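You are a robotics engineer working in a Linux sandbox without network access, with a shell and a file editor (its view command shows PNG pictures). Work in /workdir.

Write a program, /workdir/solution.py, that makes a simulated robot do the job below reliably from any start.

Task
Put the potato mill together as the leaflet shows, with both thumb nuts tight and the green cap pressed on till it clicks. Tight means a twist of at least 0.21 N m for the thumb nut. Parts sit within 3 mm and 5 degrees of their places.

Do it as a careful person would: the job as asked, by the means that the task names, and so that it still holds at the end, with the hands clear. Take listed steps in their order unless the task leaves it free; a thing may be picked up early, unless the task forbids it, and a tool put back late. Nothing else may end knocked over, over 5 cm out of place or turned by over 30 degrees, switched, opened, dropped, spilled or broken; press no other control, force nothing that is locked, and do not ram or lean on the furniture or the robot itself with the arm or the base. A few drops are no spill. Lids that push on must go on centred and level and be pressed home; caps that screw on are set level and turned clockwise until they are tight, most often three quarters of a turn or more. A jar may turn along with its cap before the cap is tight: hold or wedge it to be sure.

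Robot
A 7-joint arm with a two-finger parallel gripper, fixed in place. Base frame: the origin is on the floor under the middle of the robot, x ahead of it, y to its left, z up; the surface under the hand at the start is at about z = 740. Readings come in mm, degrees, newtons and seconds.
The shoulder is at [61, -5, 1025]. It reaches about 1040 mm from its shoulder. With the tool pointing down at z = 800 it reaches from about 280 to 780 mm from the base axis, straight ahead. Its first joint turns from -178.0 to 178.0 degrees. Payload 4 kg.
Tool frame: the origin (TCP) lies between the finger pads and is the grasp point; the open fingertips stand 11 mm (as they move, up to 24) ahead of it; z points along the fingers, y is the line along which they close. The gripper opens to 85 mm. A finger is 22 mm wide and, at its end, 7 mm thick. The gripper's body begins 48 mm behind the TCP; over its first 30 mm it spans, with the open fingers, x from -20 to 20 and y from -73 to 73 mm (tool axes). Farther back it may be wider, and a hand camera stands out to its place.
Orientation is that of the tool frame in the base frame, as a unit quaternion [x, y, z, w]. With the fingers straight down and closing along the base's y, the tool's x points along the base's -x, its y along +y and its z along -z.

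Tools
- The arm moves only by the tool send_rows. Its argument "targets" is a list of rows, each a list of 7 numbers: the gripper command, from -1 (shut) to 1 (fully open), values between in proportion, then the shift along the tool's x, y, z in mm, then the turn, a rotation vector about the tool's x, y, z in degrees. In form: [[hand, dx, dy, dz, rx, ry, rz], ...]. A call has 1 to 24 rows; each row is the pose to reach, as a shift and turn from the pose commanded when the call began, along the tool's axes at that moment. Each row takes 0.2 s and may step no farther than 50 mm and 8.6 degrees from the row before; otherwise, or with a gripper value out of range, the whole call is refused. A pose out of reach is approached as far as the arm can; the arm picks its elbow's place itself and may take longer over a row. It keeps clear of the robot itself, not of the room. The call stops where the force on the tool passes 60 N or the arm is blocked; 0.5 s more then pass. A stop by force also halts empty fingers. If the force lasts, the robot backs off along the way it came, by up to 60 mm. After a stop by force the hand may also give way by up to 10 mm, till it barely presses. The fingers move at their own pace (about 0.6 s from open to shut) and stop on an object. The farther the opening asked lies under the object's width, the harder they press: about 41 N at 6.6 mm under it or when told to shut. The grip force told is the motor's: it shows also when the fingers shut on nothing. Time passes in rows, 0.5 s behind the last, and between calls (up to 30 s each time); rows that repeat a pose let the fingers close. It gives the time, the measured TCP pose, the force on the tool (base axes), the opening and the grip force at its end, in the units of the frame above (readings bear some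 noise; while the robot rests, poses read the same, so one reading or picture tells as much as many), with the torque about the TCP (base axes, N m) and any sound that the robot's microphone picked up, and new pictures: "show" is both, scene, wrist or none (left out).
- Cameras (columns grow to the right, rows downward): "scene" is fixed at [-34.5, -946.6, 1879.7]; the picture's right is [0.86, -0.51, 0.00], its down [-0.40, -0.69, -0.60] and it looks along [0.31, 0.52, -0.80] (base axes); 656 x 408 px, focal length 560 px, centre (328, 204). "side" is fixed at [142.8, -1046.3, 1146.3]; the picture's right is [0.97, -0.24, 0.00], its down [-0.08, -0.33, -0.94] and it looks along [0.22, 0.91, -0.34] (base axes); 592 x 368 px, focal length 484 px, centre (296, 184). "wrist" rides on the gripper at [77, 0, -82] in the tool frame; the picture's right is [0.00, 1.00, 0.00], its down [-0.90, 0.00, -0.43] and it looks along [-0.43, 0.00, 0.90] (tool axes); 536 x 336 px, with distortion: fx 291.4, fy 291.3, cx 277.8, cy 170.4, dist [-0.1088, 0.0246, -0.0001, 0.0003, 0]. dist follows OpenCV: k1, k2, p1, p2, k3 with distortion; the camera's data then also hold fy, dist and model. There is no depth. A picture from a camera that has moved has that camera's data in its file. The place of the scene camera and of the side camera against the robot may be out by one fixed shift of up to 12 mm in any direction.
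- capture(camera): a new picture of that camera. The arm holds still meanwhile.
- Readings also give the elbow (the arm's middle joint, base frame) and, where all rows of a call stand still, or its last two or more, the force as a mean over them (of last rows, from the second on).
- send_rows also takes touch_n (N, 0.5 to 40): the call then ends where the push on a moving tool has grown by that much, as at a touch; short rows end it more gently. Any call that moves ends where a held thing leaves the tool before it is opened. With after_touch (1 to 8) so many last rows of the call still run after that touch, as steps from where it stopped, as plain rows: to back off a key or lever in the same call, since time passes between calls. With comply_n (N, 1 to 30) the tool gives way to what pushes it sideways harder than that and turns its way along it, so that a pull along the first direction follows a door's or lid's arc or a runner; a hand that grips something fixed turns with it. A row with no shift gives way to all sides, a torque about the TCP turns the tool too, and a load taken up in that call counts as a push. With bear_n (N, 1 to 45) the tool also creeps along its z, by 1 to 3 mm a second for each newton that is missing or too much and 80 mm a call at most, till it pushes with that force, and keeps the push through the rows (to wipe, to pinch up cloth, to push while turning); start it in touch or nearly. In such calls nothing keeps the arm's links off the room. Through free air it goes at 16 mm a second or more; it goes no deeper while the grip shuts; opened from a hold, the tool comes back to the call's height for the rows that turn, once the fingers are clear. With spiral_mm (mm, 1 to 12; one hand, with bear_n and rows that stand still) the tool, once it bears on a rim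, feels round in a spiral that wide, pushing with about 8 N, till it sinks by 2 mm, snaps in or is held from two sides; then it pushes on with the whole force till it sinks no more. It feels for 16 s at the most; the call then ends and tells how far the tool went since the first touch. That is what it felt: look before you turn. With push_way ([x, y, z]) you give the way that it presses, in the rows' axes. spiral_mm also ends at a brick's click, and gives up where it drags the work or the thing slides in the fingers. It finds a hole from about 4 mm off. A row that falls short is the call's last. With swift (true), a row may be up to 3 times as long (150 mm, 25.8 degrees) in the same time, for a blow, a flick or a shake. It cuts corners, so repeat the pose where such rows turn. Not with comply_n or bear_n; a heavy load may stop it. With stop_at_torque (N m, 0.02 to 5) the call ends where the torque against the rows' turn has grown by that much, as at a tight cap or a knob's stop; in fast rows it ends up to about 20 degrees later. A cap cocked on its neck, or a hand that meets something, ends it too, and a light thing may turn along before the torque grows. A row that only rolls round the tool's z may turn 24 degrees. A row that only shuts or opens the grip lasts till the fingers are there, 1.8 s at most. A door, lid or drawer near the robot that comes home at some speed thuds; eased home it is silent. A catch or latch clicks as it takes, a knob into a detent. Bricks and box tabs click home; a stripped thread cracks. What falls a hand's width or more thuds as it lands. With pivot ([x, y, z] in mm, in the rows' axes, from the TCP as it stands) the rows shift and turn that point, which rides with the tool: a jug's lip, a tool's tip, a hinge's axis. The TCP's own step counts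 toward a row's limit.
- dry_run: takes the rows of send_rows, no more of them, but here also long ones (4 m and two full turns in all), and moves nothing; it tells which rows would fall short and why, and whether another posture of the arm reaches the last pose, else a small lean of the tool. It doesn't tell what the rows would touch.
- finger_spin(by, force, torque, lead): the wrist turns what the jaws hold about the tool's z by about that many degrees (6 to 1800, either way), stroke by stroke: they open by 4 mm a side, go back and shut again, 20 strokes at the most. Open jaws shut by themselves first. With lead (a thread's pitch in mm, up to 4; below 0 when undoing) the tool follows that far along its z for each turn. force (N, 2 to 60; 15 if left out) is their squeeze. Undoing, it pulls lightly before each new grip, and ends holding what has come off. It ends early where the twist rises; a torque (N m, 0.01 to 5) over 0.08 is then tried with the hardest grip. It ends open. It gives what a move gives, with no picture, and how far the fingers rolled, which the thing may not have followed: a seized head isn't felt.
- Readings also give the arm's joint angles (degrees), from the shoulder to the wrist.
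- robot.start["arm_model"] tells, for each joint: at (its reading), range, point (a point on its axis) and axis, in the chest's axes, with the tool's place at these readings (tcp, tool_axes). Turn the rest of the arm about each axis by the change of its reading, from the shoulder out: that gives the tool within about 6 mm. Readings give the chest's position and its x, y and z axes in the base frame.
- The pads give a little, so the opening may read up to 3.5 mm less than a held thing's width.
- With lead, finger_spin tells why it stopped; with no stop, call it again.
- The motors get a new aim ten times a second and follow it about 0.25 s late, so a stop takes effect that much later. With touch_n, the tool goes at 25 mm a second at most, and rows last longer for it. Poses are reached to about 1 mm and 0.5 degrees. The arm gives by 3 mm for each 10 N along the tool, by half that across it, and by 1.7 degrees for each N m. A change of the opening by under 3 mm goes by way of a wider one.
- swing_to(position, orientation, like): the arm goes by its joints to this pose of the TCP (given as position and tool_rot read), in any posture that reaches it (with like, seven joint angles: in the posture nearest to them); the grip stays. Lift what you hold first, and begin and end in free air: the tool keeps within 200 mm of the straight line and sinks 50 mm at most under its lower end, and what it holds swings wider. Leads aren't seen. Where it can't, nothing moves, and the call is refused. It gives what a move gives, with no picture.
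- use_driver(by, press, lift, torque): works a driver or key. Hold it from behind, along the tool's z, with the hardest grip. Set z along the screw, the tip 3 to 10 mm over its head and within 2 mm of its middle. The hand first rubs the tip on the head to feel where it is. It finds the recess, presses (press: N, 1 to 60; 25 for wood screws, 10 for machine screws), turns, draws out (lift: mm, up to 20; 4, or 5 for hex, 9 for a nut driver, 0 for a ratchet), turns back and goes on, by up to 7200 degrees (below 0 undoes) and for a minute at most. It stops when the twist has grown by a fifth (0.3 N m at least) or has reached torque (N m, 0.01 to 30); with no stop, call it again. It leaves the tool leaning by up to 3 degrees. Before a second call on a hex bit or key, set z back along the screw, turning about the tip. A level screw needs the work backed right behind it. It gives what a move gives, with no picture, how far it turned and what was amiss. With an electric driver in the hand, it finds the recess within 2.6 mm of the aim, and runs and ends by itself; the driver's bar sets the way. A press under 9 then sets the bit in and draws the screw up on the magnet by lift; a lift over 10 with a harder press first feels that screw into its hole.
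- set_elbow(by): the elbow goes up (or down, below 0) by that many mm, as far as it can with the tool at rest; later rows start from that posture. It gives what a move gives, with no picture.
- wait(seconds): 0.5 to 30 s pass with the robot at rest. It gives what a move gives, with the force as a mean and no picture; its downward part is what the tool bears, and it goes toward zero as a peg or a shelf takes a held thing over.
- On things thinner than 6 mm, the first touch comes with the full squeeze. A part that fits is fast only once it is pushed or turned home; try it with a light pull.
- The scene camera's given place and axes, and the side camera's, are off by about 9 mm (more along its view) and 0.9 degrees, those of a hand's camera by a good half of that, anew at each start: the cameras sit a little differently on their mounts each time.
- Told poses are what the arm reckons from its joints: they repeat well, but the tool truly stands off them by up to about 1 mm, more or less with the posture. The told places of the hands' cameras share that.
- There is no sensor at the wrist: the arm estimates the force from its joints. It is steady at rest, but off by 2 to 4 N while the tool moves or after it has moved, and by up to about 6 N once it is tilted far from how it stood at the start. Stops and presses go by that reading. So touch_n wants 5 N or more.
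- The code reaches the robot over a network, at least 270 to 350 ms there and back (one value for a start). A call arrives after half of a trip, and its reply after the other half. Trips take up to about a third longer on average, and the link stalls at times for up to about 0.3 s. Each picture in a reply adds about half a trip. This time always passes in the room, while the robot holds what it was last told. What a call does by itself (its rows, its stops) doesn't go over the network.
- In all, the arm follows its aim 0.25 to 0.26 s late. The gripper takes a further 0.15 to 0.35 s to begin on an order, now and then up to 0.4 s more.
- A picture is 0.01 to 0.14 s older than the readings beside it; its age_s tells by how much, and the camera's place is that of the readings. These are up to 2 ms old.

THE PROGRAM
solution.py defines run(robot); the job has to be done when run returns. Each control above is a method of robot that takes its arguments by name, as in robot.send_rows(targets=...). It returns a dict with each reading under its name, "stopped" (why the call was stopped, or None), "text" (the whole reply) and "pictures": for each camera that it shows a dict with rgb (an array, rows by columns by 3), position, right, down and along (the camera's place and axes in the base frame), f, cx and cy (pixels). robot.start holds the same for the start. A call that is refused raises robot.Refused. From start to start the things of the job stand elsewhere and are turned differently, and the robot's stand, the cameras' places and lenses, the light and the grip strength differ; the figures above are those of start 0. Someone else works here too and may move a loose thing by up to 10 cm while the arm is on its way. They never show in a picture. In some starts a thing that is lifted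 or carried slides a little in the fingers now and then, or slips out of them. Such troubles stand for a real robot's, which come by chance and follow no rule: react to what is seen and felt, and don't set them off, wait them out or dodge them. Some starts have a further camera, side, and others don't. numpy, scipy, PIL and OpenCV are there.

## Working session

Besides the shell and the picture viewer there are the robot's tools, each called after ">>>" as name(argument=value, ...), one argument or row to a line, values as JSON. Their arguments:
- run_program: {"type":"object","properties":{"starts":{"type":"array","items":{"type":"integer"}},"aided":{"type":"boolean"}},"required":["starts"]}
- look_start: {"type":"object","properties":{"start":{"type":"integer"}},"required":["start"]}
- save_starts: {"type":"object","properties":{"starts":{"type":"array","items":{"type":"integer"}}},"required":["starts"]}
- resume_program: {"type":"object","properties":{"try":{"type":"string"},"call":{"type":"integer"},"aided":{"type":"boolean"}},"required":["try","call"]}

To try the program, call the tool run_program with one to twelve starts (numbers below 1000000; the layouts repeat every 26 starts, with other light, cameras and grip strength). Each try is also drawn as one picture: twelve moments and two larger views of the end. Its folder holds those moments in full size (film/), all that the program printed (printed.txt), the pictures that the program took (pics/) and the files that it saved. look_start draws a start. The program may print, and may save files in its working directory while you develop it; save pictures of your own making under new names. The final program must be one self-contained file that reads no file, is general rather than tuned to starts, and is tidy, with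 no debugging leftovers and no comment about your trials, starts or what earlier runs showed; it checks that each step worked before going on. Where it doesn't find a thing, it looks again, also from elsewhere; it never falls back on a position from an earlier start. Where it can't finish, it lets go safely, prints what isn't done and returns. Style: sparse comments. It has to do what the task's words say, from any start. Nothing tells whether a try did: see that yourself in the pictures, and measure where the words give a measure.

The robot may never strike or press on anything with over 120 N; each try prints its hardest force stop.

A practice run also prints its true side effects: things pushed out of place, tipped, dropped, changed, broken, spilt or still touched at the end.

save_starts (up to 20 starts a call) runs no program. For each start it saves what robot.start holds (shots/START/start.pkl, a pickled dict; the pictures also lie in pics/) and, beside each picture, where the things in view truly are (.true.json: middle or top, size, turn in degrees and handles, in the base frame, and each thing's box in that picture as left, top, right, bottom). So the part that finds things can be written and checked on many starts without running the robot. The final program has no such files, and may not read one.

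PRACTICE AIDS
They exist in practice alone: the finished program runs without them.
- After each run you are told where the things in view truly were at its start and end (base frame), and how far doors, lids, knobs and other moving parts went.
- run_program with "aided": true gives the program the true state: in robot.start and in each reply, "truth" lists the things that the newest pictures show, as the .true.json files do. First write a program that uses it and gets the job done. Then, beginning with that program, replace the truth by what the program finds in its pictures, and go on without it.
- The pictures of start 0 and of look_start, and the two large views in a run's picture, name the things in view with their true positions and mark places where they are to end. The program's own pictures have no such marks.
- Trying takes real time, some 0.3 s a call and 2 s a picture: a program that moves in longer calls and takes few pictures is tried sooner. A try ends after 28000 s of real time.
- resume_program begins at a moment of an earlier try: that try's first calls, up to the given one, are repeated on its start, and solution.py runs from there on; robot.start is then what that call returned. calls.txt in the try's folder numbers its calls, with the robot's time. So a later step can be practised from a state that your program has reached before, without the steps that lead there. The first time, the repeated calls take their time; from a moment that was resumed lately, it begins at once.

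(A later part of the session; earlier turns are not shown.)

```bash
cd /workdir && cat src/c_view.py src/f_find.py
```

```text
# ---------------------------------------------------------------- pictures and model fitting

class View:
    """One picture. `told` is the camera's pose as read, `mount` the correction found for it."""

    def __init__(self, pic, mount=None):
        self.rgb = cv2.GaussianBlur(np.asarray(pic["rgb"], np.float32), (0, 0), .6)
        R = Rotation.from_matrix(np.c_[pic["right"], pic["down"], pic["along"]]).as_matrix()
        self.told = pose(pic["position"], R)
        self.T = self.told if mount is None else self.told @ mount
        self.f = np.array([pic["f"], pic.get("fy", pic["f"])])
        self.centre = np.array([pic["cx"], pic["cy"]])
        self.dist = np.array(pic.get("dist", np.zeros(5)))
        self.size = np.array(self.rgb.shape[1::-1])
        self.blockers = []

    def pixels(self, P, T=None):
        C = apply(inv(self.T if T is None else T), P)
        xy = np.clip(C[..., :2] / np.maximum(C[..., 2:], 1), -1.6, 1.6)
        x, y, (k1, k2, p1, p2) = xy[..., :1], xy[..., 1:], self.dist[:4]
        r = x * x + y * y
        xy = xy * (1 + k1 * r + k2 * r * r + 2 * (p1 * y + p2 * x)) + r * [p2, p1]
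        return xy * self.f + self.centre

    def inside(self, uv, margin=3):
        return ((uv > margin) & (uv < self.size - 1 - margin)).all(-1)

    def sample(self, image, uv):
        if not uv.size:
            return np.zeros(uv.shape[:-1] + image.shape[2:])
        out = cv2.remap(image, np.float32(uv).reshape(len(uv), -1, 2), None, cv2.INTER_LINEAR,
                        borderMode=cv2.BORDER_REPLICATE)
        return out.reshape(uv.shape[:-1] + image.shape[2:])

    def clear(self):
        """1 where the fingers leave the picture free."""
        mask = np.ones(self.rgb.shape[:2], np.float32)
        for shape, T in self.blockers:
            for solid in shape.solids:
                cv2.fillConvexPoly(mask, cv2.convexHull(np.int32(self.pixels(apply(T, solid.skin(20))))), 0)
        return mask

    def shows(self, P, others=()):
        ok = self.inside(self.pixels(P))
        for shape, T in [*self.blockers, *others]:
            if ok.any():
                ok[ok] = ~shape.hides(apply(inv(T), P[ok]), apply(inv(T), self.T[:3, 3]))
        return ok

    def outline(self, shape, T, others=(), spacing=2.5):
        """Visible edge points of a shape (in its own frame) and their normals in the picture."""
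        eye = apply(inv(T), self.T[:3, 3])
        P, way = shape.edges(eye, spacing * norm(eye - shape.middle) / self.f[0])
        keep = self.shows(apply(T, P), others)
        P, way = P[keep], way[keep]
        d = self.pixels(apply(T, P + .1 * way)) - self.pixels(apply(T, P))
        return P, unit(d) @ [[0, 1], [-1, 0]]

    def match(self, shape, T, reach, others=()):
        """For each edge point, the picture's edge within `reach` pixels of it and its weight."""
        P, n = self.outline(shape, T, others)
        uv = self.pixels(apply(T, P))
        s = np.arange(-np.ceil(reach) - 1, np.ceil(reach) + 1.1, .5)
        line = uv[:, None] + s[:, None] * n[:, None]
        side = (n @ [[0, 1], [-1, 0]])[:, None]
        rgb = sum(self.sample(self.rgb, line + k * side) for k in (-1, 0, 1)) / 3
        g = norm(rgb[:, 2:] - rgb[:, :-2], axis=2)
        lo, mid, hi = g[:, :-2], g[:, 1:-1], g[:, 2:]
        contrast = mid / np.sqrt(rgb[:, 2:-2].sum(2) + 30)
        strength = np.where((mid >= lo) & (mid > hi) & (contrast > .17), contrast / (contrast + .5), 0)
        i = np.arange(len(P)), (strength * np.exp(-(s[2:-2] / reach) ** 2)).argmax(1)
        off = s[2:-2][i[1]] + .25 * (hi[i] - lo[i]) / np.maximum(2 * mid[i] - lo[i] - hi[i], 1e-6)
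        return P, n, uv + np.clip(off, -reach - 1, reach + 1)[:, None] * n, strength[i]

    def support(self, shape, T, others=(), tolerance=1.):
        """How many edge points show, and how many of them the picture bears out."""
        P, n, uv, w = self.match(shape, T, 2, others)
        near = abs(((self.pixels(apply(T, P)) - uv) * n).sum(1)) < tolerance
        return np.array([len(P), (near & (w > 0)).sum()])


def descend(misfit, x, weight, leeway, scale):
    """Robust Gauss-Newton steps; each x stays near 0 as far as its leeway says."""
    for _ in range(2):
        r = misfit(x)
        J = np.stack([(misfit(x + d) - r) / .01 for d in .01 * np.eye(len(x))], 1)
        for _ in range(2):
            w = weight / (1 + (r / scale) ** 2)
            step = -np.linalg.solve(J.T * w @ J + np.diag(leeway ** -2.), J.T @ (w * r) + x / leeway ** 2)
            x, r = x + step, r + J @ step
    return x


def fit(shape, T, views, leeway, reaches=(3, 2, 1.5, 1.2), others=(), frame=np.eye(3)):
    """Moves T onto the edges. `leeway` is that of each shift and turn in `frame` (0: fixed)."""
    leeway = np.array(leeway, float)
    axes = np.kron(np.eye(2), frame)[:, leeway > 0]
    x = np.zeros(axes.shape[1])
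    for reach in reaches:
        seen = [(v, *v.match(shape, nudged(T, axes @ x), reach, others)) for v in views]

        def misfit(x):
            M = nudged(T, axes @ x)
            return np.hstack([((v.pixels(apply(M, P)) - uv) * n).sum(1) for v, P, n, uv, _ in seen])

        x = descend(misfit, x, np.hstack([s[4] for s in seen]), leeway[leeway > 0], .4 * reach)
    return nudged(T, axes @ x)


def calibrate(views, things, mount, reaches):
    """Adjusts the hand camera's mount and the things' places together, so that all views agree."""
    def posed(i, x):
        dx, dy, yaw = x[6 + 3 * i:9 + 3 * i]
        return nudged(things[i].T, np.array([dx, dy, 0, 0, 0, yaw]))

    x = np.zeros(6 + 3 * len(things))
    leeway = np.array([4, 4, 4, .7, .7, .7] + [8, 8, 4] * len(things))
    for reach in reaches:
        seen = [(v, i, *v.match(t.shape, posed(i, x), reach)) for v in views for i, t in enumerate(things)
                if v.inside(v.pixels(t.middle()), -60)]

        def misfit(x):
            M, T = mount @ nudged(np.eye(4), x[:6]), [posed(i, x) for i in range(len(things))]
            return np.hstack([((v.pixels(apply(T[i], P), v.told @ M) - uv) * n).sum(1) for v, i, P, n, uv, _ in seen])

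        x = descend(misfit, x, np.hstack([s[-1] for s in seen]), leeway, .4 * reach)
        for v in views:
            v.T = v.told @ mount @ nudged(np.eye(4), x[:6])
    for i, t in enumerate(things):
        t.T = posed(i, x)
    return mount @ nudged(np.eye(4), x[:6])


# ---------------------------------------------------------------- finding things

def share(counts):
    return counts[1] / (counts[0] + 5)


def blurred(image, sigma):
    return cv2.GaussianBlur(np.float32(image), (0, 0), sigma)


def grown(mask, size):
    return cv2.dilate(np.float32(mask), np.ones((size, size)))


def edge_field(view):
    """Each pixel's edge direction as a double-angle vector, of length near 1 on a clear edge."""
    root = np.sqrt(view.rgb + 8)
    gx, gy = cv2.Sobel(root, -1, 1, 0), cv2.Sobel(root, -1, 0, 1)
    power = (gx * gx + gy * gy).sum(2)
    field = np.dstack([(gx * gx - gy * gy).sum(2), 2 * (gx * gy).sum(2)])
    return field / (power + 1.5 + 8 * np.median(power))[..., None]


def scan(shape, poses, fields, axes, span, step):
    """Slides each pose over a grid along the axes; returns (score, pose) where it best meets the edges."""
    ticks = np.arange(-(span // step), span // step + 1) * step
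    grid = np.array(list(itertools.product(ticks, repeat=len(axes))))
    found = []
    for T in poses:
        score = np.zeros(len(grid))
        for view, field in fields:
            P, n = view.outline(shape, T, spacing=np.clip(shape.radius / 10, 3, 8))
            P = apply(T, P)
            slopes = np.stack([(view.pixels(P + a) - view.pixels(P - a)).ravel() / 2 for a in axes])
            seen = view.sample(field, view.pixels(P) + (grid @ slopes).reshape(len(grid), -1, 2))
            score += seen[..., 0] @ (n[:, 0] ** 2 - n[:, 1] ** 2) + seen[..., 1] @ (2 * n.prod(1)) - .1 * len(P)
        found.append((score.max(), shifted(T, grid[score.argmax()] @ axes)))
    return sorted(found, key=lambda f: -f[0])


def footprint(thing, ground, margin):
    ij = ((thing.cloud() - ground[0, 0]) / 3).round().astype(int)[:, :2]
    ij = ij[((ij >= 0) & (ij < len(ground))).all(1)]
    mask = np.zeros(ground.shape[:2])
    mask[ij[:, 1], ij[:, 0]] = 1
    return grown(mask, margin) > 0


def clash(a, b):
    """Whether two things would be in one place. The sieve's holes look like the edges of any grey part."""
    if b.kind is SIEVE and a.kind.tint == "grey":
        return norm((a.middle() - b.middle())[:2]) < 48
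    return norm(a.middle() - b.middle()) < 16


class Search:
    """Looks for things in a set of pictures, within `reach` of a place on the table."""

    def __init__(self, views, place, reach):
        self.views, self.place, self.reach = views, np.r_[place[:2], TABLE], reach
        logs = {v: np.log(blurred(v.rgb, .6) + 4) @ np.float32([[0, 1, 0], [1, -1, 1], [0, 0, -1]]) for v in views}
        lit = {v: np.median(c[c[..., 0] > np.percentile(c[..., 0], 65)], 0) for v, c in logs.items()}
        white = np.median(list(lit.values()), 0)
        self.colours = {v: np.moveaxis(c - [lit[v][0], *white[1:]], 2, 0) for v, c in logs.items()}
        self.edges = {v: edge_field(v) for v in views}

    def tinted(self, view, kind):
        return TINTS[kind.tint](*self.colours[view])

    def seeds(self, kind, things, deck=None):
        """Spots on the table or a deck where the views agree on a patch of the kind's colour, the likeliest first."""
        centre, reach = self.place, min(self.reach, 420) if kind is LEAFLET else self.reach
        if deck:
            centre, reach = deck.middle() * [1, 1, 0] + (deck.cloud()[:, 2].min() + DECKS[deck.kind]) * Z, 180
        ticks = np.arange(-reach, reach, 3.)
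        ground = centre + np.dstack([*np.meshgrid(ticks, ticks), np.zeros([len(ticks)] * 2)])
        total, weight = np.zeros((2, *ground.shape[:2]))
        for view in self.views:
            mask = self.tinted(view, kind)
            if kind.tint == "grey":
                mask = mask * grown(norm(self.edges[view], axis=2) > .5, 3)
            uv = view.pixels(ground + min(kind.height / 2, 15) * Z)
            seen = view.inside(uv) * view.sample(view.clear(), uv)
            total += seen * np.sqrt(view.sample(blurred(mask, 1), uv))
            weight += seen
        agreed = (total / (weight + .5)) ** 2
        for t in things:
            if t.kind is LEAFLET:
                P = apply(inv(t.T), ground)
                agreed[(P[..., 1] > -95) & (abs(P[..., 0]) < 215) | (P[..., 1] > 70)] = 0
            elif t.kind.tint == kind.tint or t.shape.radius < 40:
                agreed[footprint(t, ground, 3)] = 0
        size = np.sqrt(np.ptp(kind.shape.cloud, axis=0)[:2].prod()) / 8
        blobs = blurred(agreed, size) - blurred(agreed, 2.5 * size)
        peaks = (blobs == ndimage.maximum_filter(blobs, int(3 * size))) & (blobs > .012)
        peaks &= (norm(ground - self.place, axis=2) < self.reach + 30) & (norm(ground[..., :2], axis=2) > 150)
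        if deck:
            peaks &= footprint(deck, ground, 9)
        return ground[peaks][np.argsort(-blobs[peaks])]

    def best_views(self, P, things):
        others = [(t.shape, t.T) for t in things]
        around = P + 25 * np.array([X, -X, Y, -Y, Z])
        shown = {v: v.shows(around, others).mean() ** 2 / norm(v.T[:3, 3] - P) for v in self.views}
        return sorted((v for v in self.views if shown[v]), key=shown.get)[-4:]

    def judge(self, thing, views, things):
        """Edge points in view, and those of them that lie on an edge of the thing's colour."""
        counts = np.zeros(2)
        for view in views:
            P, n, uv, w = view.match(thing.shape, thing.T, 2, thing.neighbours(things))
            near = abs(((view.pixels(apply(thing.T, P)) - uv) * n).sum(1)) < 1.1
            counts += len(P), view.sample(grown(self.tinted(view, thing.kind), 7), uv) @ (near & (w > 0))
        return counts

    def fields(self, kind, spot, blur, things):
        """The best views of a spot, each with its edges of the kind's colour blurred by so many mm."""
        return [(v, blurred(self.edges[v] * grown(self.tinted(v, kind), 7)[..., None],
                            blur * v.f[0] / norm(v.T[:3, 3] - spot))) for v in self.best_views(spot + 15 * Z, things)]

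    def candidate(self, kind, seed, things):
        radius, plane = kind.shape.radius, np.array([X, Y])
        step = np.clip(radius / 20, 2, 6)
        fields, found = self.fields(kind, seed, .7 * step, things), [(-np.inf, 0, Thing(kind, pose()))]
        for tilt in kind.rests if fields else ():
            poses = [kind.lying(seed, tilt, yaw) for yaw in kind.yaws(tilt, 100 * step / radius)]
            poses = [T for T in poses if kind is not LEAFLET or T[:3, 1] @ seed > 0]
            T = scan(kind.shape, poses, fields, plane, 12 + .6 * radius, step)[0][1]
            for fine in (3, 1.5) if radius > 110 else ():
                fields = self.fields(kind, T[:3, 3], .7 * fine, things) or fields
                poses = [T @ pose(R=rz(a * fine / 2.5 + flip)) for a in range(-6, 7) for flip in (0, 180)[:1 + (kind is STAND)]]
                T = scan(kind.shape, poses, fields, plane, 10 * fine, fine)[0][1]
            found.append(self.settle(Thing(kind, T), [f[0] for f in fields], things))
        return max(found, key=lambda f: f[0])

    def askew(self, guess, things):
        """Like `candidate`, for a part near a guess that may have come to rest against other things."""
        kind, T, middle = guess.kind, guess.T, pose(guess.shape.middle)
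        fine = np.clip(kind.shape.radius / 25, 1.3, 2.5)
        for most, swing, step in ((3.2, 13, 1.8 * fine), (1.5, 10, 1.4 * fine), (1.5, 5, fine)):
            fields = self.fields(kind, (T @ middle)[:3, 3], .7 * step, things)
            if len(fields) < 2:
                return -np.inf, 0, guess
            turns = [v for v in itertools.product(range(-3, 4), range(-3, 4), [0] if kind.turns is ROUND else [-1, 0, 1])
                     if norm(v[:2]) < most]
            poses = [T @ middle @ pose(R=turn(swing * np.array(v))) @ inv(middle) for v in turns]
            T = scan(kind.shape, poses, fields, np.eye(3), 5 * step, step)[0][1]
        evidence, support, thing = self.settle(Thing(kind, T), [f[0] for f in fields], things, [3, 3, 3, 4, 4, 4])
        return .85 * evidence if thing.cloud()[:, 2].min() > TABLE - 4 else -np.inf, support - .06, thing

    def settle(self, thing, views, things, leeway=None):
        """Fits a thing to the views; returns the evidence for it, the share of its edges found, and the thing."""
        others = thing.neighbours(things)
        thing.T = fit(thing.shape, thing.T, views, leeway or thing.leeway(5), (4, 2.5, 1.5), others)
        counts = self.judge(thing, views, things)
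        if thing.kind.grips and len(views) > 1 and .4 < share(counts) < .7:
            slanted = Thing(thing.kind, fit(thing.shape, thing.T, views, [3, 3, 2, 4, 4, 4], (4, 2.5, 1.5), others))
            better = self.judge(slanted, views, things)
            if share(better) > max(share(counts) + .15, .72):
                thing.T, counts = slanted.T, better
        return (counts[1] - .45 * counts[0]) / max(len(views), 2), share(counts), thing

    def holds(self, thing, things):
        """Whether a thing is still about where it was, as far as the views tell. Its pose is made exact."""
        views = self.best_views(thing.middle() + 10 * Z, [t for t in things if t is not thing and not t.placed])
        if len(views) < 2:
            return True
        _, support, fitted = self.settle(Thing(thing.kind, thing.T), views, things=[t for t in things if t is not thing])
        if support > .6:
            thing.T = fitted.T
        return support > .45

    def find(self, wanted, things, least):
        """Adds to `things` those of the wanted kinds that show with at least that much evidence."""
        decks = [t for t in things if t.kind in DECKS and t.upright()
                 and norm((t.middle() - self.place)[:2]) < self.reach + t.shape.radius]
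        seeds = [(kind, self.seeds(kind, things, deck)) for kind in dict.fromkeys(wanted)
                 for deck in [None] + [d for d in decks if kind.shape.radius < 70 and d.kind.tint != kind.tint]]
        found = []
        for rank in range(10):
            found += [self.candidate(kind, spots[rank], things) for kind, spots in seeds if rank < len(spots)]
            missing, chosen = list(wanted), []
            for evidence, support, thing in sorted(found, key=lambda f: -f[0]):
                apart = not any(clash(thing, t) for t in things + [c[1] for c in chosen])
                if thing.kind in missing and evidence > least and support > (.6 if thing.kind.grips else .5) and apart:
                    missing.remove(thing.kind)
                    chosen.append((support, thing))
            if not missing and rank >= len(wanted) - 1 and min(c[0] for c in chosen) > .8 - .025 * rank:
                break
        self.found = found  # DEV
        things += [c[1] for c in chosen]
        return missing
```

```bash
cd /workdir && cat src/d_plan.py src/e_arm.py; cat dev/run_dev.py dev/hook.py dev/world.py
```

```text
# ---------------------------------------------------------------- reach and clearance

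SHOULDER = np.array([60, 0, 1025.])
UPPER_ARM, FOREARM, WRIST = 420.8, 314.3, 309.5
MAST = np.array([-55, 167, 0.])
TRUNK = np.vstack([rod(50, 740, 1100).skin(12) + SHOULDER * X, rod(36, 740, 1500).skin(12) + MAST])
APPROACH = 60


def forward(q):
    """Elbow, wrist and tool pose at joint angles q."""
    R = rz(q[0]) @ ry(q[1])
    elbow = SHOULDER + UPPER_ARM * R[:, 2]
    R = R @ rz(-q[2]) @ ry(q[3])
    wrist = elbow + FOREARM * R[:, 2]
    R = R @ rz(-q[4]) @ ry(q[5]) @ rz(180 - q[6])
    return elbow, wrist, pose(wrist + WRIST * R[:, 2], R)


def mast_gap(elbow, wrist):
    s = np.linspace(0, 1, 12)[:, None]
    P = np.vstack([SHOULDER + s * (elbow - SHOULDER), elbow + s * (wrist - elbow)])
    return norm((P - MAST)[:, :2], axis=1).min()


def posture(T):
    """Elbow-up joint angles for a tool pose, the elbow swung aside only for the mast; None if out of reach."""
    W = T[:3, 3] - WRIST * T[:3, 2] - SHOULDER
    if not 255 < norm(W) < 727:
        return None
    ahead = bearing(W)
    for j1 in np.arange(min(ahead, 95), min(ahead, 95) - 31, -5):
        a, b, c = rz(-j1) @ W
        k = (UPPER_ARM ** 2 + a * a + b * b + c * c - FOREARM ** 2) / (2 * UPPER_ARM * np.hypot(a, c))
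        if k > .999:
            return None
        j2 = 90 - np.degrees(np.arctan2(c, a) + np.arccos(k))
        elbow = SHOULDER + UPPER_ARM * (rz(j1) @ ry(j2))[:, 2]
        if mast_gap(elbow, SHOULDER + W) < 100:
            continue
        f = ry(-j2) @ [a, b, c] - UPPER_ARM * Z
        j3, j4 = -bearing(f), angle(f, Z)
        M = (rz(j1) @ ry(j2) @ rz(-j3) @ ry(j4)).T @ T[:3, :3] @ rz(180)
        sign = 1 if M[0, 2] > 0 else -1
        q = np.array([j1, j2, j3, j4, -bearing(sign * M[:2, 2]), sign * angle(M[:, 2], Z),
                      -bearing(sign * M[2, :2] * [-1, 1])])
        return q if abs(q[2]) < 85 and abs(q[5]) < 112 and abs(q[6]) < 135 else None


def strain(T):
    """How awkward a tool pose is for the arm."""
    q = posture(T)
    if q is None:
        return np.inf
    return (abs(q[6]) / 90) ** 3 + (q[4] / 50) ** 2 + np.clip(28 - q[5], 0, 30) / 5 + max(0, 28 - q[3]) / 5


def hand_gap(T, width, cloud, sweep=0):
    """The least distance of the hand from the table and the cloud; all but the fingers counts as 4 mm thicker."""
    spans = hand_spans(width)
    spans[:, 0, 2] -= sweep
    extra = np.r_[0, 1, np.full(len(spans) - 2, 4)]
    up = T[2, :3]
    table = (np.minimum(spans[:, 0] * up, spans[:, 1] * up)[:, ::2].sum(1) - spans[:, 1, 1] * abs(up[1])
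             + T[2, 3] - TABLE - extra).min()
    P = apply(inv(T), cloud)
    P[:, 1] = abs(P[:, 1])
    P = P[(P[:, 1] < 110) & (abs(P[:, 0] - 20) < 120) & (P[:, 2] < 55), None]
    d = np.maximum(spans[:, 0] - P, P - spans[:, 1])
    gaps = norm(np.maximum(d, 0), axis=2) + np.minimum(d.max(2), 0) - extra
    return gaps.min(initial=30) if table > .8 else -9


def backed(T, by):
    return T @ pose(-by * Z)


def between(A, B, s):
    return pose(A[:3, 3] + s * (B[:3, 3] - A[:3, 3]), A[:3, :3] @ turn(s * turn_of(A[:3, :3].T @ B[:3, :3])))


def steps(A, B, shift, spin):
    n = int(max(norm(B[:3, 3] - A[:3, 3]) / shift, norm(turn_of(A[:3, :3].T @ B[:3, :3])) / spin)) + 1
    return [between(A, B, (i + 1) / n) for i in range(n)]


class Room:
    """What the hand has to keep clear of while it handles `thing`."""

    def __init__(self, things, thing=None):
        self.cloud = np.vstack([TRUNK] + [t.cloud() for t in things if t is not thing])
        free = [t.cloud() for t in things] + [t.T[:3, 3] + 270 * S[:3, 0] for t in things if t.kind is BASE for S in ROUND]
        self.sides = ConvexHull(np.vstack([TRUNK] + free)[:, :2]).equations if things else np.zeros((1, 3))

    def near(self, p):
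        return self.cloud[norm(self.cloud - p, axis=1) < 420]

    def overhang(self, T):
        """How far the hand stands out over the area that the things show to be free of walls."""
        P = apply(T, [(103, 0, -95), (-64, 0, -95), (0, 74, -70), (0, -74, -70), (50, 0, -350), (-50, 0, -350),
                      (0, 50, -350), (0, -50, -350)])
        return max(0, (P[:, :2] @ self.sides[:, :2].T + self.sides[:, 2]).max())

    def gap(self, T, width, load=None):
        """`load` is a carried thing, posed in the tool's frame."""
        gap = hand_gap(T, width, self.cloud)
        if load:
            box = Box(load.shape.middle, np.ptp(load.shape.cloud, axis=0))
            gap = min(gap, box.gap(apply(inv(T @ load.T), self.cloud)).min())
        return gap

    def line_gap(self, A, B, width, load):
        path = steps(A, B, 20, 8)
        return min(self.gap(T, width, load) for T in path) if all(posture(T) is not None for T in path) else -99

    def free_spots(self, kind, outline):
        """The roomiest spots of the table within an outline of places where things have stood."""
        sides = ConvexHull(outline[:, :2]).equations
        xs, ys = (np.arange(a, b, 30) for a, b in zip(outline.min(0)[:2], outline.max(0)[:2]))
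        spots = [np.array([x, y, TABLE]) for x in xs for y in ys if (sides @ [x, y, 1]).max() < -kind.shape.radius]
        tall = .6 * np.minimum(self.cloud[:, 2] - TABLE, 150)

        def worth(p):
            free = (norm((self.cloud - p)[:, :2], axis=1) - tall).min() - kind.shape.radius
            return min(free, 70) - abs(norm((p - SHOULDER)[:2]) - 500) / 6 if free > 5 else -np.inf

        chosen = []
        for p in sorted(spots, key=worth, reverse=True):
            if len(chosen) < 3 and worth(p) > -np.inf and all(norm(p - c) > 80 for c in chosen):
                chosen.append(p)
        return chosen

    def aloft(self, T, width, load, height):
        """A pose over T, drawn in towards the robot if need be, with hand and load above `height`."""
        low = apply(T @ load.T, load.shape.cloud)[:, 2].min() if load else T[2, 3] - 30
        if low > height:
            return T
        inward, best = unit((SHOULDER - T[:3, 3]) * [1, 1, 0]), (-np.inf, T)
        for pull in (0, 25, -25, 50, -50, 80, 120, 160, 210):
            up = shifted(T, (height - low) * Z + pull * inward)
            gap = self.line_gap(T, up, width, load)
            best = max(best, (min(gap, 12) - abs(pull) / 60, up), key=lambda b: b[0])
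            if gap > 12:
                break
        return best[1]


def cheapest(options, limit, penalty):
    """The best of (cost, value) options once penalty(value) is added, if under the limit."""
    best = None
    for cost, value in sorted(options, key=lambda o: o[0]):
        if cost >= limit:
            break
        cost += penalty(value)
        if cost < limit:
            limit, best = cost, (cost, value)
    return best


Plan = collections.namedtuple("Plan", "cost thing grip start goal release")


def plan_transfer(thing, goals, rise, room, slide=0, shunned=()):
    """The best grip, and the part's poses before and after, to bring it down from `rise` over one of the goals.

    The part may be let go up to `slide` above its goal. Returns None if no grip serves for both ends.
    """
    kind, best, limit = thing.kind, None, 60
    starts = [thing.T @ F @ S for F in kind.flips for S in kind.turns]
    at_start, at_goal = room.near(thing.T[:3, 3]), room.near(goals[0][:3, 3])

    def crowding(T, gap):
        return np.inf if gap < .4 else np.interp(gap, [0, 2, 7, 20], [24, 14, 3, 0]) + max(0, room.overhang(T) - 50) / 8

    def facing(poses):
        """Those at which the hand comes from above, with the fingers about level."""
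        return [P for P in poses if P[2, :3] @ grip.T[:3, 2] < -.55 and abs(P[2, :3] @ grip.T[:3, 1]) < .45]

    def pick_penalty(start):
        T = start @ grip.T
        if any(norm(T - S) < 3 and norm((T - S)[:3, :3]) < .1 for S in shunned):
            return np.inf
        if posture(backed(T, APPROACH)) is None or posture(shifted(T, 35 * Z)) is None:
            return np.inf
        return crowding(T, hand_gap(T, grip.open, at_start, APPROACH))

    def release_height(goal):
        for up in np.arange(0, slide + 1, 8):
            gap = min(hand_gap(shifted(goal @ grip.T, h * Z), grip.open, at_goal, 20) for h in (up, up + 25))
            if gap > (2 if up + 8 > slide else 6):
                return up, gap
        return 0, -1

    def place_penalty(goal):
        up, gap = release_height(goal)
        return up / 16 + crowding(goal @ grip.T, gap) + strain(shifted(goal @ grip.T, rise * Z))

    for grip in sorted(kind.grips, key=lambda g: g.cost):
        if grip.cost >= limit:
            break
        if not facing(starts) or not facing(goals):
            continue
        if hand_gap(shifted(grip.T, 2000 * Z), grip.open, kind.shape.cloud + 2000 * Z, APPROACH) < 1:
            continue
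        pick = cheapest([(strain(S @ grip.T), S) for S in facing(starts)], limit - grip.cost, pick_penalty)
        place = pick and cheapest([(strain(G @ grip.T), G) for G in facing(goals)], limit - grip.cost - pick[0],
                                  place_penalty)
        if place:
            limit = grip.cost + pick[0] + place[0]
            best = Plan(limit, thing, grip, pick[1], place[1], release_height(place[1])[0])
    return best


def plan_setting_down(thing, spot, room, shunned=()):
    """Ways to bring a part to a spot on the table: standing, or else lying so that it can be stood up from there."""
    kind = thing.kind
    choices = [[kind.lying(spot, 0, yaw) for yaw in range(0, 360, 15)]]
    if not thing.upright():
        homeward = bearing(SHOULDER - spot) + 90
        choices += [[kind.lying(spot, tilt, homeward + yaw) @ S for S in kind.turns]
                    for tilt in kind.rests[:0:-1] for yaw in (0, 50, -50, 100, -100)]
    return filter(None, (plan_transfer(thing, goals, 35, room, 0, shunned) for goals in choices))


def hemmed(thing, things, shunned=()):
    """What it costs just to take a part up and put it back."""
    plan = plan_transfer(thing, [thing.T @ S for S in thing.kind.turns], 35, Room(things, thing), 0, shunned)
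    return plan.cost if plan else np.inf


def plan_stroke(nut, room):
    """The widest swing of the hand round a nut, as a grip and its tool poses in the tightening sense."""
    cloud, options = room.near(nut.T[:3, 3]), []
    for grip in nut.kind.grips[:7]:
        ring = [nut.T @ pose(R=rz(-a)) @ grip.T for a in range(0, 360, 8)]
        costs = np.array([strain(T) if hand_gap(T, grip.open, cloud) > 1.5 else np.inf for T in ring])
        stride = 1 if grip.lean else 2
        for first, length in itertools.product(range(len(ring)), range(3, 12)):
            run = (first + np.arange(stride * length + 1)) % len(ring)
            if costs[run].max() < 5:
                options.append((len(run) - abs(grip.lean) / 4 - costs[run].mean(), grip, [ring[i] for i in run[::stride]]))
    if not options:
        raise Failed("the hand has no room to turn it")
    return max(options, key=lambda o: o[0])[1:]


# ---------------------------------------------------------------- moving the arm

class Arm:
    def __init__(self, robot):
        self.robot, self.asked, self.mount, self.bias = robot, 85, np.eye(4), np.zeros(3)
        self.loaded, self.gripped, self.heard = False, 0, ""
        self.note(robot.start)

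    def note(self, reply):
        """Takes in a reply's readings and returns why the call was stopped, if it was."""
        self.reply, self.q, self.width = reply, np.array(reply["joint angles"]), reply["gripper_width"]
        self.T = pose(reply["position"] + self.bias, Rotation.from_quat(reply["tool_rot"]).as_matrix())
        self.heard += "".join(line for line in reply["text"].splitlines() if line.startswith("heard"))
        if self.loaded and (self.width < max(1, self.gripped - 6) or "left the tool" in (reply["stopped"] or "")):
            self.loaded = False
            raise Failed("it slipped out of the fingers")
        return reply["stopped"]

    def send(self, path, origin=None, widths=None, **options):
        """Sends poses as rows. `origin` is the pose last commanded, where that is known."""
        moves = inv(self.T if origin is None else origin) @ path
        rows = [np.r_[np.clip(width / 42.5 - 1, -1, 1), M[:3, 3], turn_of(M[:3, :3])].round(4).tolist()
                for M, width in zip(moves, widths or itertools.repeat(self.asked))]
        try:
            return self.note(self.robot.send_rows(targets=rows, show="none", **options))
        except self.robot.Refused as why:
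            raise Failed(f"a move was refused: {why}")

    def move(self, T, step=35, spin=7.5, **options):
        """Goes straight to T, easing in at the end."""
        for _ in range(12):
            path = steps(self.T, T, step, spin)
            if len(path) < 24:
                return self.send(path[:-1] + [between(([self.T] + path)[-2], T, .7), T], **options)
            stopped = self.send(path[:22], **options)
            if stopped:
                return stopped
        return "it makes no headway"

    def set_fingers(self, width):
        self.asked, self.loaded = width, False
        self.send([self.T])

    def twist(self, point):
        """The torque on the tool about the upright through a point."""
        return (self.reply["wrist_torque"] + np.cross(self.T[:3, 3] - point, self.reply["force"]) / 1000)[2]

    def check(self, stopped, T):
        if stopped and norm(self.T[:3, 3] - T[:3, 3]) > 10:
            raise Failed(f"the arm was stopped: {stopped}")

    def swing(self, T):
        q = posture(T)
        if q is None:
            raise Failed("a pose is out of reach")
        try:
            self.check(self.note(self.robot.swing_to(position=(T[:3, 3] - self.bias).tolist(), like=q.tolist(),
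                                                     orientation=Rotation.from_matrix(T[:3, :3]).as_quat().tolist())), T)
        except self.robot.Refused:
            for P in [forward(j)[2] for j in np.linspace(self.q, q, 5)[1:-1]] + [T]:
                self.check(self.move(P), P)

    def travel(self, T, room, load=None):
        """Goes to T over the top of things, or straight if it is near and the way is clear."""
        over = None
        if len(steps(self.T, T, 35, 7.5)) > 4 or room.line_gap(self.T, T, self.width, load) < 8:
            for height in TABLE + np.array([125, 170, 205, 250, 295]):
                up, over = (room.aloft(P, self.width, load, height) for P in (self.T, T))
                a, b = posture(up), posture(over)
                if a is not None and b is not None and all(
                        room.gap(forward(q)[2], self.width, load) > 18 for q in np.linspace(a, b, 25)[1:-1]):
                    break
            if up is not self.T:
                self.check(self.move(up, 25 if load else 35), up)
            self.swing(over)
        if over is not T:
            self.check(self.move(T), T)

    def look(self):
        view = View(self.robot.capture(camera="wrist")["pictures"]["wrist"], self.mount)
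        offset = (view.told @ inv(CAMERA))[:3, 3] - self.T[:3, 3]
        self.bias, self.T = self.bias + offset, shifted(self.T, offset)
        view.blockers = [(fingers(self.width), self.T)]
        return view

    def viewpoint(self, target, eye, twist, room):
        """A tool pose that aims the camera at the target from about `eye`, the last joint near `twist`."""
        def penalty(T):
            return np.inf if room.gap(T, self.width) < 25 or room.overhang(T) > 60 else 0

        options = []
        for pull in (0, 50, 100, 160, 230, -50, -100):
            at = eye - pull * unit((eye - SHOULDER) * [1, 1, 0])
            for roll in range(0, 360, 15):
                T = pose(at, align(Z, target - at) @ rz(roll)) @ inv(CAMERA)
                cost = strain(T) + abs(pull) / 12
                if cost < np.inf:
                    options.append((cost + abs(posture(T)[6] - twist) / 15, T))
        best = cheapest(options, 99, penalty)
def error(job,thing):
    c=[t for t in job.arm.robot.truth if KINDS.get(t['name']) is thing.kind]
    if not c: return ''
    m=apply(thing.T,thing.kind.height/2*Z) if thing.kind not in (LEAFLET,CRANK) else thing.middle(); t=min(c,key=lambda t:norm(m-t['centre']))
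    return f"TRUE-est {np.round(t['centre']-m,1).tolist()} c {[int(x) for x in t['centre']]} yaw {t['yaw']}/{bearing(thing.T[:3,0]):.0f} tilt {t['tilt']}/{angle(thing.T[:3,2],Z):.1f}"
def dump(job):
    a=job.arm
    pickle.dump(dict(things=[(t.kind.name,t.T,t.placed) for t in job.things],steps=[job.things.index(s.thing) for s in job.steps if s.thing],outline=job.outline,mount=a.mount,bias=a.bias,hand=a.asked,t=a.reply['time_s'],p=a.reply['position']),open(f'state{a.robot.n:04d}.pkl','wb'))
    return round(a.reply['time_s'])
def restore(job):
    import glob
    a=job.arm; S=[(pickle.load(open(f,'rb')),f) for f in glob.glob('/workdir/runs/*/state*.pkl')]
    s,f=min((s for s in S if 'steps' in s[0]),key=lambda s:abs(s[0]['t']-a.reply['time_s'])+norm(np.array(s[0]['p'])-a.reply['position']))
    log('restored',f); K={k.name:k for k in KINDS.values()}
    for n,T,pl in s['things']:
        job.things.append(Thing(K[n],T)); job.things[-1].placed=pl
    for st,i in zip(job.steps,s['steps']): st.thing=job.things[i]; st.done=True
    job.outline=s['outline']
    a.mount,a.bias,a.asked=s['mount'],s['bias'],s['hand']; a.note(a.reply); np.save('mount.npy',a.mount)
START=int(os.getcwd().split('start')[-1].split('_')[0])
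def extra(job,path):
    if START in STRIP and job.steps[11].thing:
        for tq in (.55,.7,.9,1.2,1.6):
            o=job.arm.robot.finger_spin(by=90,force=15,torque=tq,lead=1.25); job.arm.note(o); log('STRIP',tq,o['wrist_torque'],[l for l in o['text'].split('\n') if l.startswith(('heard','fingers r','stopped'))])
def stress(job):
    a=job.arm; swing=a.swing; done=set(); rng=np.random.default_rng(START)
    def dropping(T):
        step=next(s for s in job.steps if not s.done)
        if a.loaded and step not in done and step.kind.name in DROP[START]:
            done.add(step); path=steps(a.T,T,40,7.5)[:22]; k=int(rng.integers(0,max(1,len(path)*2//3))); w=min(1,(a.width+12)/42.5-1)
            rows=[[w if k<=i<k+2 else -1,*map(float,M[:3,3]),*map(float,turn_of(M[:3,:3]))] for i,M in enumerate(inv(a.T)@path)]
            log('DROP',step.kind.name,k,len(path)); a.loaded=False; a.note(a.robot.send_rows(targets=rows,show='none')); a.set_fingers(0); raise Failed('it slipped out of the fingers')
        swing(T)
    a.swing=dropping
def run(robot):
    import traceback
    robot=Spy(robot); job=Job(robot)
    if START in DROP: stress(job)
    try:
        if robot.start['time_s']>1: restore(job)
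        else: job.survey(); job.clear_site()
        for step in job.steps[:LAST]:
            if not step.done:
                if START in DROP and step.kind is NUT: job.tighten=lambda step: setattr(step.thing,'T',shifted(step.thing.T,.5*Z))
                job.perform(step)
        log('DONE'); print('done')
    except Failed as e: log('FAILED',e,robot.n,dump(job)); print('failed',e)
    except Exception: log('CRASH',traceback.format_exc()); print('crash')
    job.withdraw()
    log('real',time.time()-robot.t0,'cpu',time.process_time(),'sim',job.arm.reply['time_s'])
LAST=99
STRIP=(14,)
DROP={4:('cream sleeve','thumb nut','cap','crank'),7:('thumb nut','cap','crank','brass collar'),8:('spindle','sieve disc','thumb nut','cap'),15:('bowl','hopper','bridge','spindle')}


# ---- development hooks
import pickle, time, os
_log=open('log.txt','a',buffering=1)
def log(*a):
    print(*[np.round(x,2).tolist() if isinstance(x,(np.ndarray,float)) else x for x in a],file=_log)
class Spy:
    def __init__(s,r):
        s.r=r; s.start=r.start; s.Refused=r.Refused; s.n=0; s.truth=list(r.start.get('truth',[])); s.last=r.start; s.shots=0; s.t0=time.time()
    def __getattr__(s,name):
        def call(**k):
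            s.n+=1
            try: o=getattr(s.r,name)(**k)
            except s.Refused as e:
                log(f'  #{s.n} {name} REFUSED',str(e)[:200]); raise
            if 'truth' in o and o.get('pictures'):
                s.truth=o['truth']+[t for t in s.truth if s.n<45 and not any(t['name']==u['name'] and t['centre']==u['centre'] for u in o['truth'])]
            if name=='capture':
                p=o['pictures'][k['camera']]
                p=dict(p,rgb=np.asarray(p['rgb'],np.uint8)); pickle.dump(dict(pic=p,o={a:b for a,b in s.last.items() if a not in('pictures','truth','text')},truth=o.get('truth')),open(f'p{s.n:04d}.pkl','wb'))
                log(f'  #{s.n} capture',k['camera'])
            elif name!='dry_run':
                s.last=o
                extra=[l for l in o['text'].split('\n') if not l.startswith(('time_s','position','tool_rot','force','wrist_t','gripper_','joint a','elbow','chest','mean f','joints allow','stopped in'))]
                kk={a:b for a,b in k.items() if a not in('targets','show','position','orientation','like')}
                if 'targets' in k: kk['n']=len(k['targets']); kk['to']=np.round(k['targets'][-1],1).tolist()
                log(f'  #{s.n} {name}',kk,'t',round(o['time_s'],1),'p',np.round(o['position'],1).tolist(),'F',np.round(o['force'],0).astype(int).tolist(),'w',o['gripper_width'],'q',np.round(o['joint angles']).astype(int).tolist(),o['stopped'] or '',' | '.join(extra)[:400])
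            return o
        return call
KINDS={'mill base':BASE,'catch bowl':BOWL,'mill hopper':HOPPER,'sieve disc':SIEVE,'paddle spindle':SPINDLE,'brass collar':COLLAR,'black sleeve':BLACK,'cream sleeve':CREAM,'bridge bar':BRIDGE,'mill crank':CRANK,'thumb nut':NUT,'end cap':CAP,'leaflet':LEAFLET,'parts stand':STAND}
def from_truth(t):
    k=KINDS[t['name']]; c=np.array(t['centre'],float)
    if t['tilt']<20: return Thing(k,pose([c[0],c[1],t['foot_top_z'][0]],rz(t['yaw'])))
    R=rz(t["yaw"])@rx(t["tilt"])
    return Thing(k,pose(c-R@[0,0,k.height/2],R))
def things_of(ts):
    out=[]
    for t in ts:
        if t['name'] in KINDS:
            n=from_truth(t)
            if not any(o.kind is n.kind and norm(o.middle()-n.middle())<12 for o in out): out.append(n)
    return out
```

```bash
cd /workdir && cat dev/t6.py dev/sub.py dev/state.py dev/data.py dev/lib.py dev/findtest.py dev/t3.py; ls runs | tr '\n' ' '; df -h /workdir | tail -1
```

```text
from t3 import *
import time,re
def state(run,n):
    f=[f for f in sorted(glob.glob(f'/workdir/runs/{run}/state*.pkl')) if int(f[-8:-4])<=n][-1]; s=pickle.load(open(f,'rb')); K={k.name:k for k in KINDS.values()}; out=[]
    for nm,T,pl in s['things']: out.append(Thing(K[nm],T)); out[-1].placed=pl
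    return out
def case(run,n,kind,k=3):
    N=[int(f[-8:-4]) for f in sorted(glob.glob(f'/workdir/runs/{run}/p*.pkl')) if int(f[-8:-4])>=n][:k]; V=[view(run,i) for i in N]
    tr=[t for v in V for t in v.truth if KINDS.get(t['name']) is kind]; things=[t for t in state(run,n) if t.kind is not kind]
    return V,tr,things
def err(t,tr):
    m=apply(t.T,t.kind.height/2*Z) if t.kind is not CRANK else t.middle(); c=min(tr,key=lambda c:norm(c['centre']-m)); return (c['centre']-m).round(0).tolist(),c['tilt'],round(angle(t.T[:3,2],Z))
CASES=[('013_start15',82,BOWL),('013_start8',128,SIEVE),('013_start8',128,SPINDLE),('013_start8',195,SIEVE),('013_start8',195,SPINDLE),('013_start7',325,NUT),('013_start4',400,SPINDLE)]
if __name__=='__main__':
  for run,n,kind in CASES:
    V,tr,things=case(run,n,kind)
    if not tr: print(run,'unseen'); continue
    S=Search(V,np.array(tr[0]['centre'])+[20,20,0],260); t0=time.time(); S.find([kind],list(things),7); t1=time.time()
    print(run,n,kind.name,tr[0]['centre'],round(t1-t0,1))
    for e,s,t in sorted(S.found,key=lambda f:-f[0])[:5]:
        t0=time.time(); a=S.askew(t,things); print('  ',round(e,1),round(s,2),err(t,tr),'->',round(a[0],1),round(a[1],2),err(a[2],tr),round(time.time()-t0,1))
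def sub(p,*pairs):
    s=open(p).read()
    for a,b in pairs:
        assert s.count(a)==1,(p,s.count(a),a)
        s=s.replace(a,b)
    open(p,'w').write(s)
def swap(p,start,end,new):
    s=open(p).read(); a=s.index(start); b=s.index(end,a) if end else len(s); open(p,'w').write(s[:a]+new+s[b:])
from lay import *
def load_state(f):
    s=pickle.load(open(f,'rb')); job=Job.__new__(Job); job.steps=leaflet_steps(); K={k.name:k for k in KINDS.values()}; job.things=[]
    for n,T,pl in s['things']:
        job.things.append(Thing(K[n],T)); job.things[-1].placed=pl
    for st,i in zip(job.steps,s['steps']): st.thing=job.things[i]
    job.outline=s['outline']; return job
def last(run): return sorted(glob.glob(f'/workdir/runs/{run}/state*.pkl'))[-1]
def why(thing,room,n=8):
    kind=thing.kind; starts=[thing.T@F@S for F in kind.flips for S in kind.turns]; cl=room.near(thing.T[:3,3]); out=[]
    for g in kind.grips:
        for S in starts:
            T=S@g.T
            if T[2,2]<-.55 and abs(T[2,1])<.45:
                out.append((round(hand_gap(T,g.open,cl,APPROACH),1),round(strain(T),1),posture(backed(T,APPROACH)) is not None,posture(shifted(T,35*Z)) is not None,round(float(g.lean)),g.open,round(room.overhang(T)),round(bearing(T[:3,0]))))
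    ok=[o for o in out if o[1]<99]; print(len(out),'reachable',len(ok))
    for o in sorted(ok,key=lambda o:-o[0])[:n]: print('  ',*o)
from lib import *
exec(open('/workdir/dev/world.py').read())
def load(f,mount=None):
    d=pickle.load(open(f,'rb')); v=View(d['pic'],mount if 'dist' in d['pic'] else None); v.raw=np.asarray(d['pic']['rgb'],np.float32); o=d['o']
    v.tool=pose(o['position'],Rotation.from_quat(o['tool_rot']).as_matrix()); v.truth=d['truth']; v.width=o['gripper_width']; v.wrist='dist' in d['pic']
    if v.wrist: v.blockers=[(fingers(o['gripper_width']),v.tool)]
    return v
def survey_of(run,n=9):
    V=[load(f) for f in sorted(glob.glob(f'/workdir/runs/{run}/p*.pkl'))[:n+1]]
    W=things_of([t for v in V for t in v.truth or []])
    return [v for v in V if v.wrist][:n],W
import glob,pickle,sys,json
sys.path.insert(0,'/workdir/dev')
from mont import mont
SRC=''.join(open(f).read() for f in sorted(glob.glob('/workdir/src/*.py')))
exec(compile(SRC,'src','exec'))
def overlay(v,items,P=None,h=None,out=440,others=(),dots=True):
    rgb=getattr(v,'raw',v.rgb)
    if P is None: s=out/v.size[0]; M=np.array([[s,0,.5*s-.5],[0,s,.5*s-.5]]); sz=(out,int(v.size[1]*s))
    else:
        u=v.pixels(np.array(P,float)); s=out/(2*h); M=np.array([[s,0,out/2-u[0]*s],[0,s,out/2-u[1]*s]]); sz=(out,out)
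    g=200/np.percentile(rgb,90)
    im=cv2.warpAffine(np.clip(rgb[:,:,::-1]*g,0,255).astype(np.uint8),M,sz,flags=cv2.INTER_CUBIC)
    for sh,T in items:
        Q,n=v.outline(sh,T,others)
        for q in v.pixels(apply(T,Q))@M[:,:2].T+M[:,2]:
            cv2.circle(im,(int(q[0]*8),int(q[1]*8)),6,(0,255,0),-1,cv2.LINE_AA,3)
    return im
def log(*a): pass
def error(*a): return ''
def extra(*a): pass
from prep import *
import time
def report(found,W,S):
    for t in found:
        c=[w for w in W if w.kind is t.kind]
        f=[f for f in S.found if f[2] is t][0]
        rival=max([g[:2] for g in S.found if g[2].kind is t.kind and all(norm(g[2].middle()-w.middle())>20 for w in c)],default=(0,0))
        if not c: print('   ',t.kind.name,'no truth',t.middle().round(),np.round(f[:2],2)); continue
        w=min(c,key=lambda w:norm(w.middle()-t.middle())); e=norm(w.middle()-t.middle())
        a=min(norm(turn_of(t.T[:3,:3].T@(w.T@F@s)[:3,:3])) for F in t.kind.flips for s in t.kind.turns)
        if t.kind.turns is ROUND: a=min(angle(t.T[:3,2],(w.T@F)[:3,2]) for F in t.kind.flips)
        bad=e>2.5 or a>4 or f[1]<.7 or rival[0]>.5*f[0] or f[0]<12
        if bad or VERB: print('   ','BAD' if e>5 or a>8 else '',t.kind.name,'err',round(e,1),round(a,1),'ev',np.round(f[:2],2),'rival',np.round(rival,2))
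VERB=len(sys.argv)<=2
for run in sys.argv[1:]:
    V,W,m=survey_data(run); base=[t for t in W if t.kind is BASE][0]
    t0=time.time(); S=Search(V,base.T[:3,3],620); things=[]; print(run)
    for wave in ([BASE],[LEAFLET],[STAND],[BRIDGE],[SIEVE],[HOPPER],[BOWL],[CAP],[NUT,NUT,COLLAR],[CREAM,CREAM],[BLACK,BLACK],[CRANK],[SPINDLE]):
        n=len(things); t1=time.time(); miss=S.find(wave,things,10)
        report(things[n:],W,S)
        if miss: print('    missing',[k.name for k in miss],round(time.time()-t1,1))
    print('  t',round(time.time()-t0),flush=True)
from data import *
def view(run,n):
    v=load(f'/workdir/runs/{run}/p{n:04d}.pkl',np.load(f'/workdir/runs/{run}/mount.npy')); v.tool=shifted(v.tool,(v.told@inv(CAMERA))[:3,3]-v.tool[:3,3]); v.blockers=[(fingers(v.width),v.tool)]; return v
if __name__=='__main__':
  ims=[]
  for n in (170,173):
    v=view('013_start2',n); tr=[t for t in v.truth if 'spindle' in t['name']][0]; print(tr, v.tool.round(2))
    y=v.tool[:3,1]; c=np.array(tr['centre'])-[2,-1.3,0]
    for a in (0,7,-7):
        R=turn(a*y)@rz(tr['yaw']); T=pose(c-R@[0,0,47.5],R)
        T2=fit(SPINDLE.shape,T,[v],[2,2,2,1,1,1],(3,2,1.2)); print(a,share(v.support(SPINDLE.shape,T2)),angle(T2[:3,2],Z),(T2-T)[:3,3].round(1))
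        ims.append(overlay(v,[(SPINDLE.shape,T2)],c,70,400))
  cv2.imwrite('/tmp/a.png',np.vstack([np.hstack(ims[:3]),np.hstack(ims[3:])]))
002_start1 004_start0 005_start0 006_start1 006_start10 006_start11 006_start2 007_start10 008_start0 008_start1 008_start10 008_start11 008_start2 008_start3 008_start4 008_start5 008_start6 008_start7 008_start8 008_start9 009_start0 009_start1 009_start6 010_start0 010_start1 010_start6 011_start0 011_start1 011_start6 012_start12 012_start13 012_start16 012_start18 012_start20 012_start23 013_start10 013_start12 013_start14 013_start15 013_start17 013_start2 013_start20 013_start23 013_start24 013_start4 013_start7 013_start8 /dev/vda        252G  3.2G   78G   4% /
```

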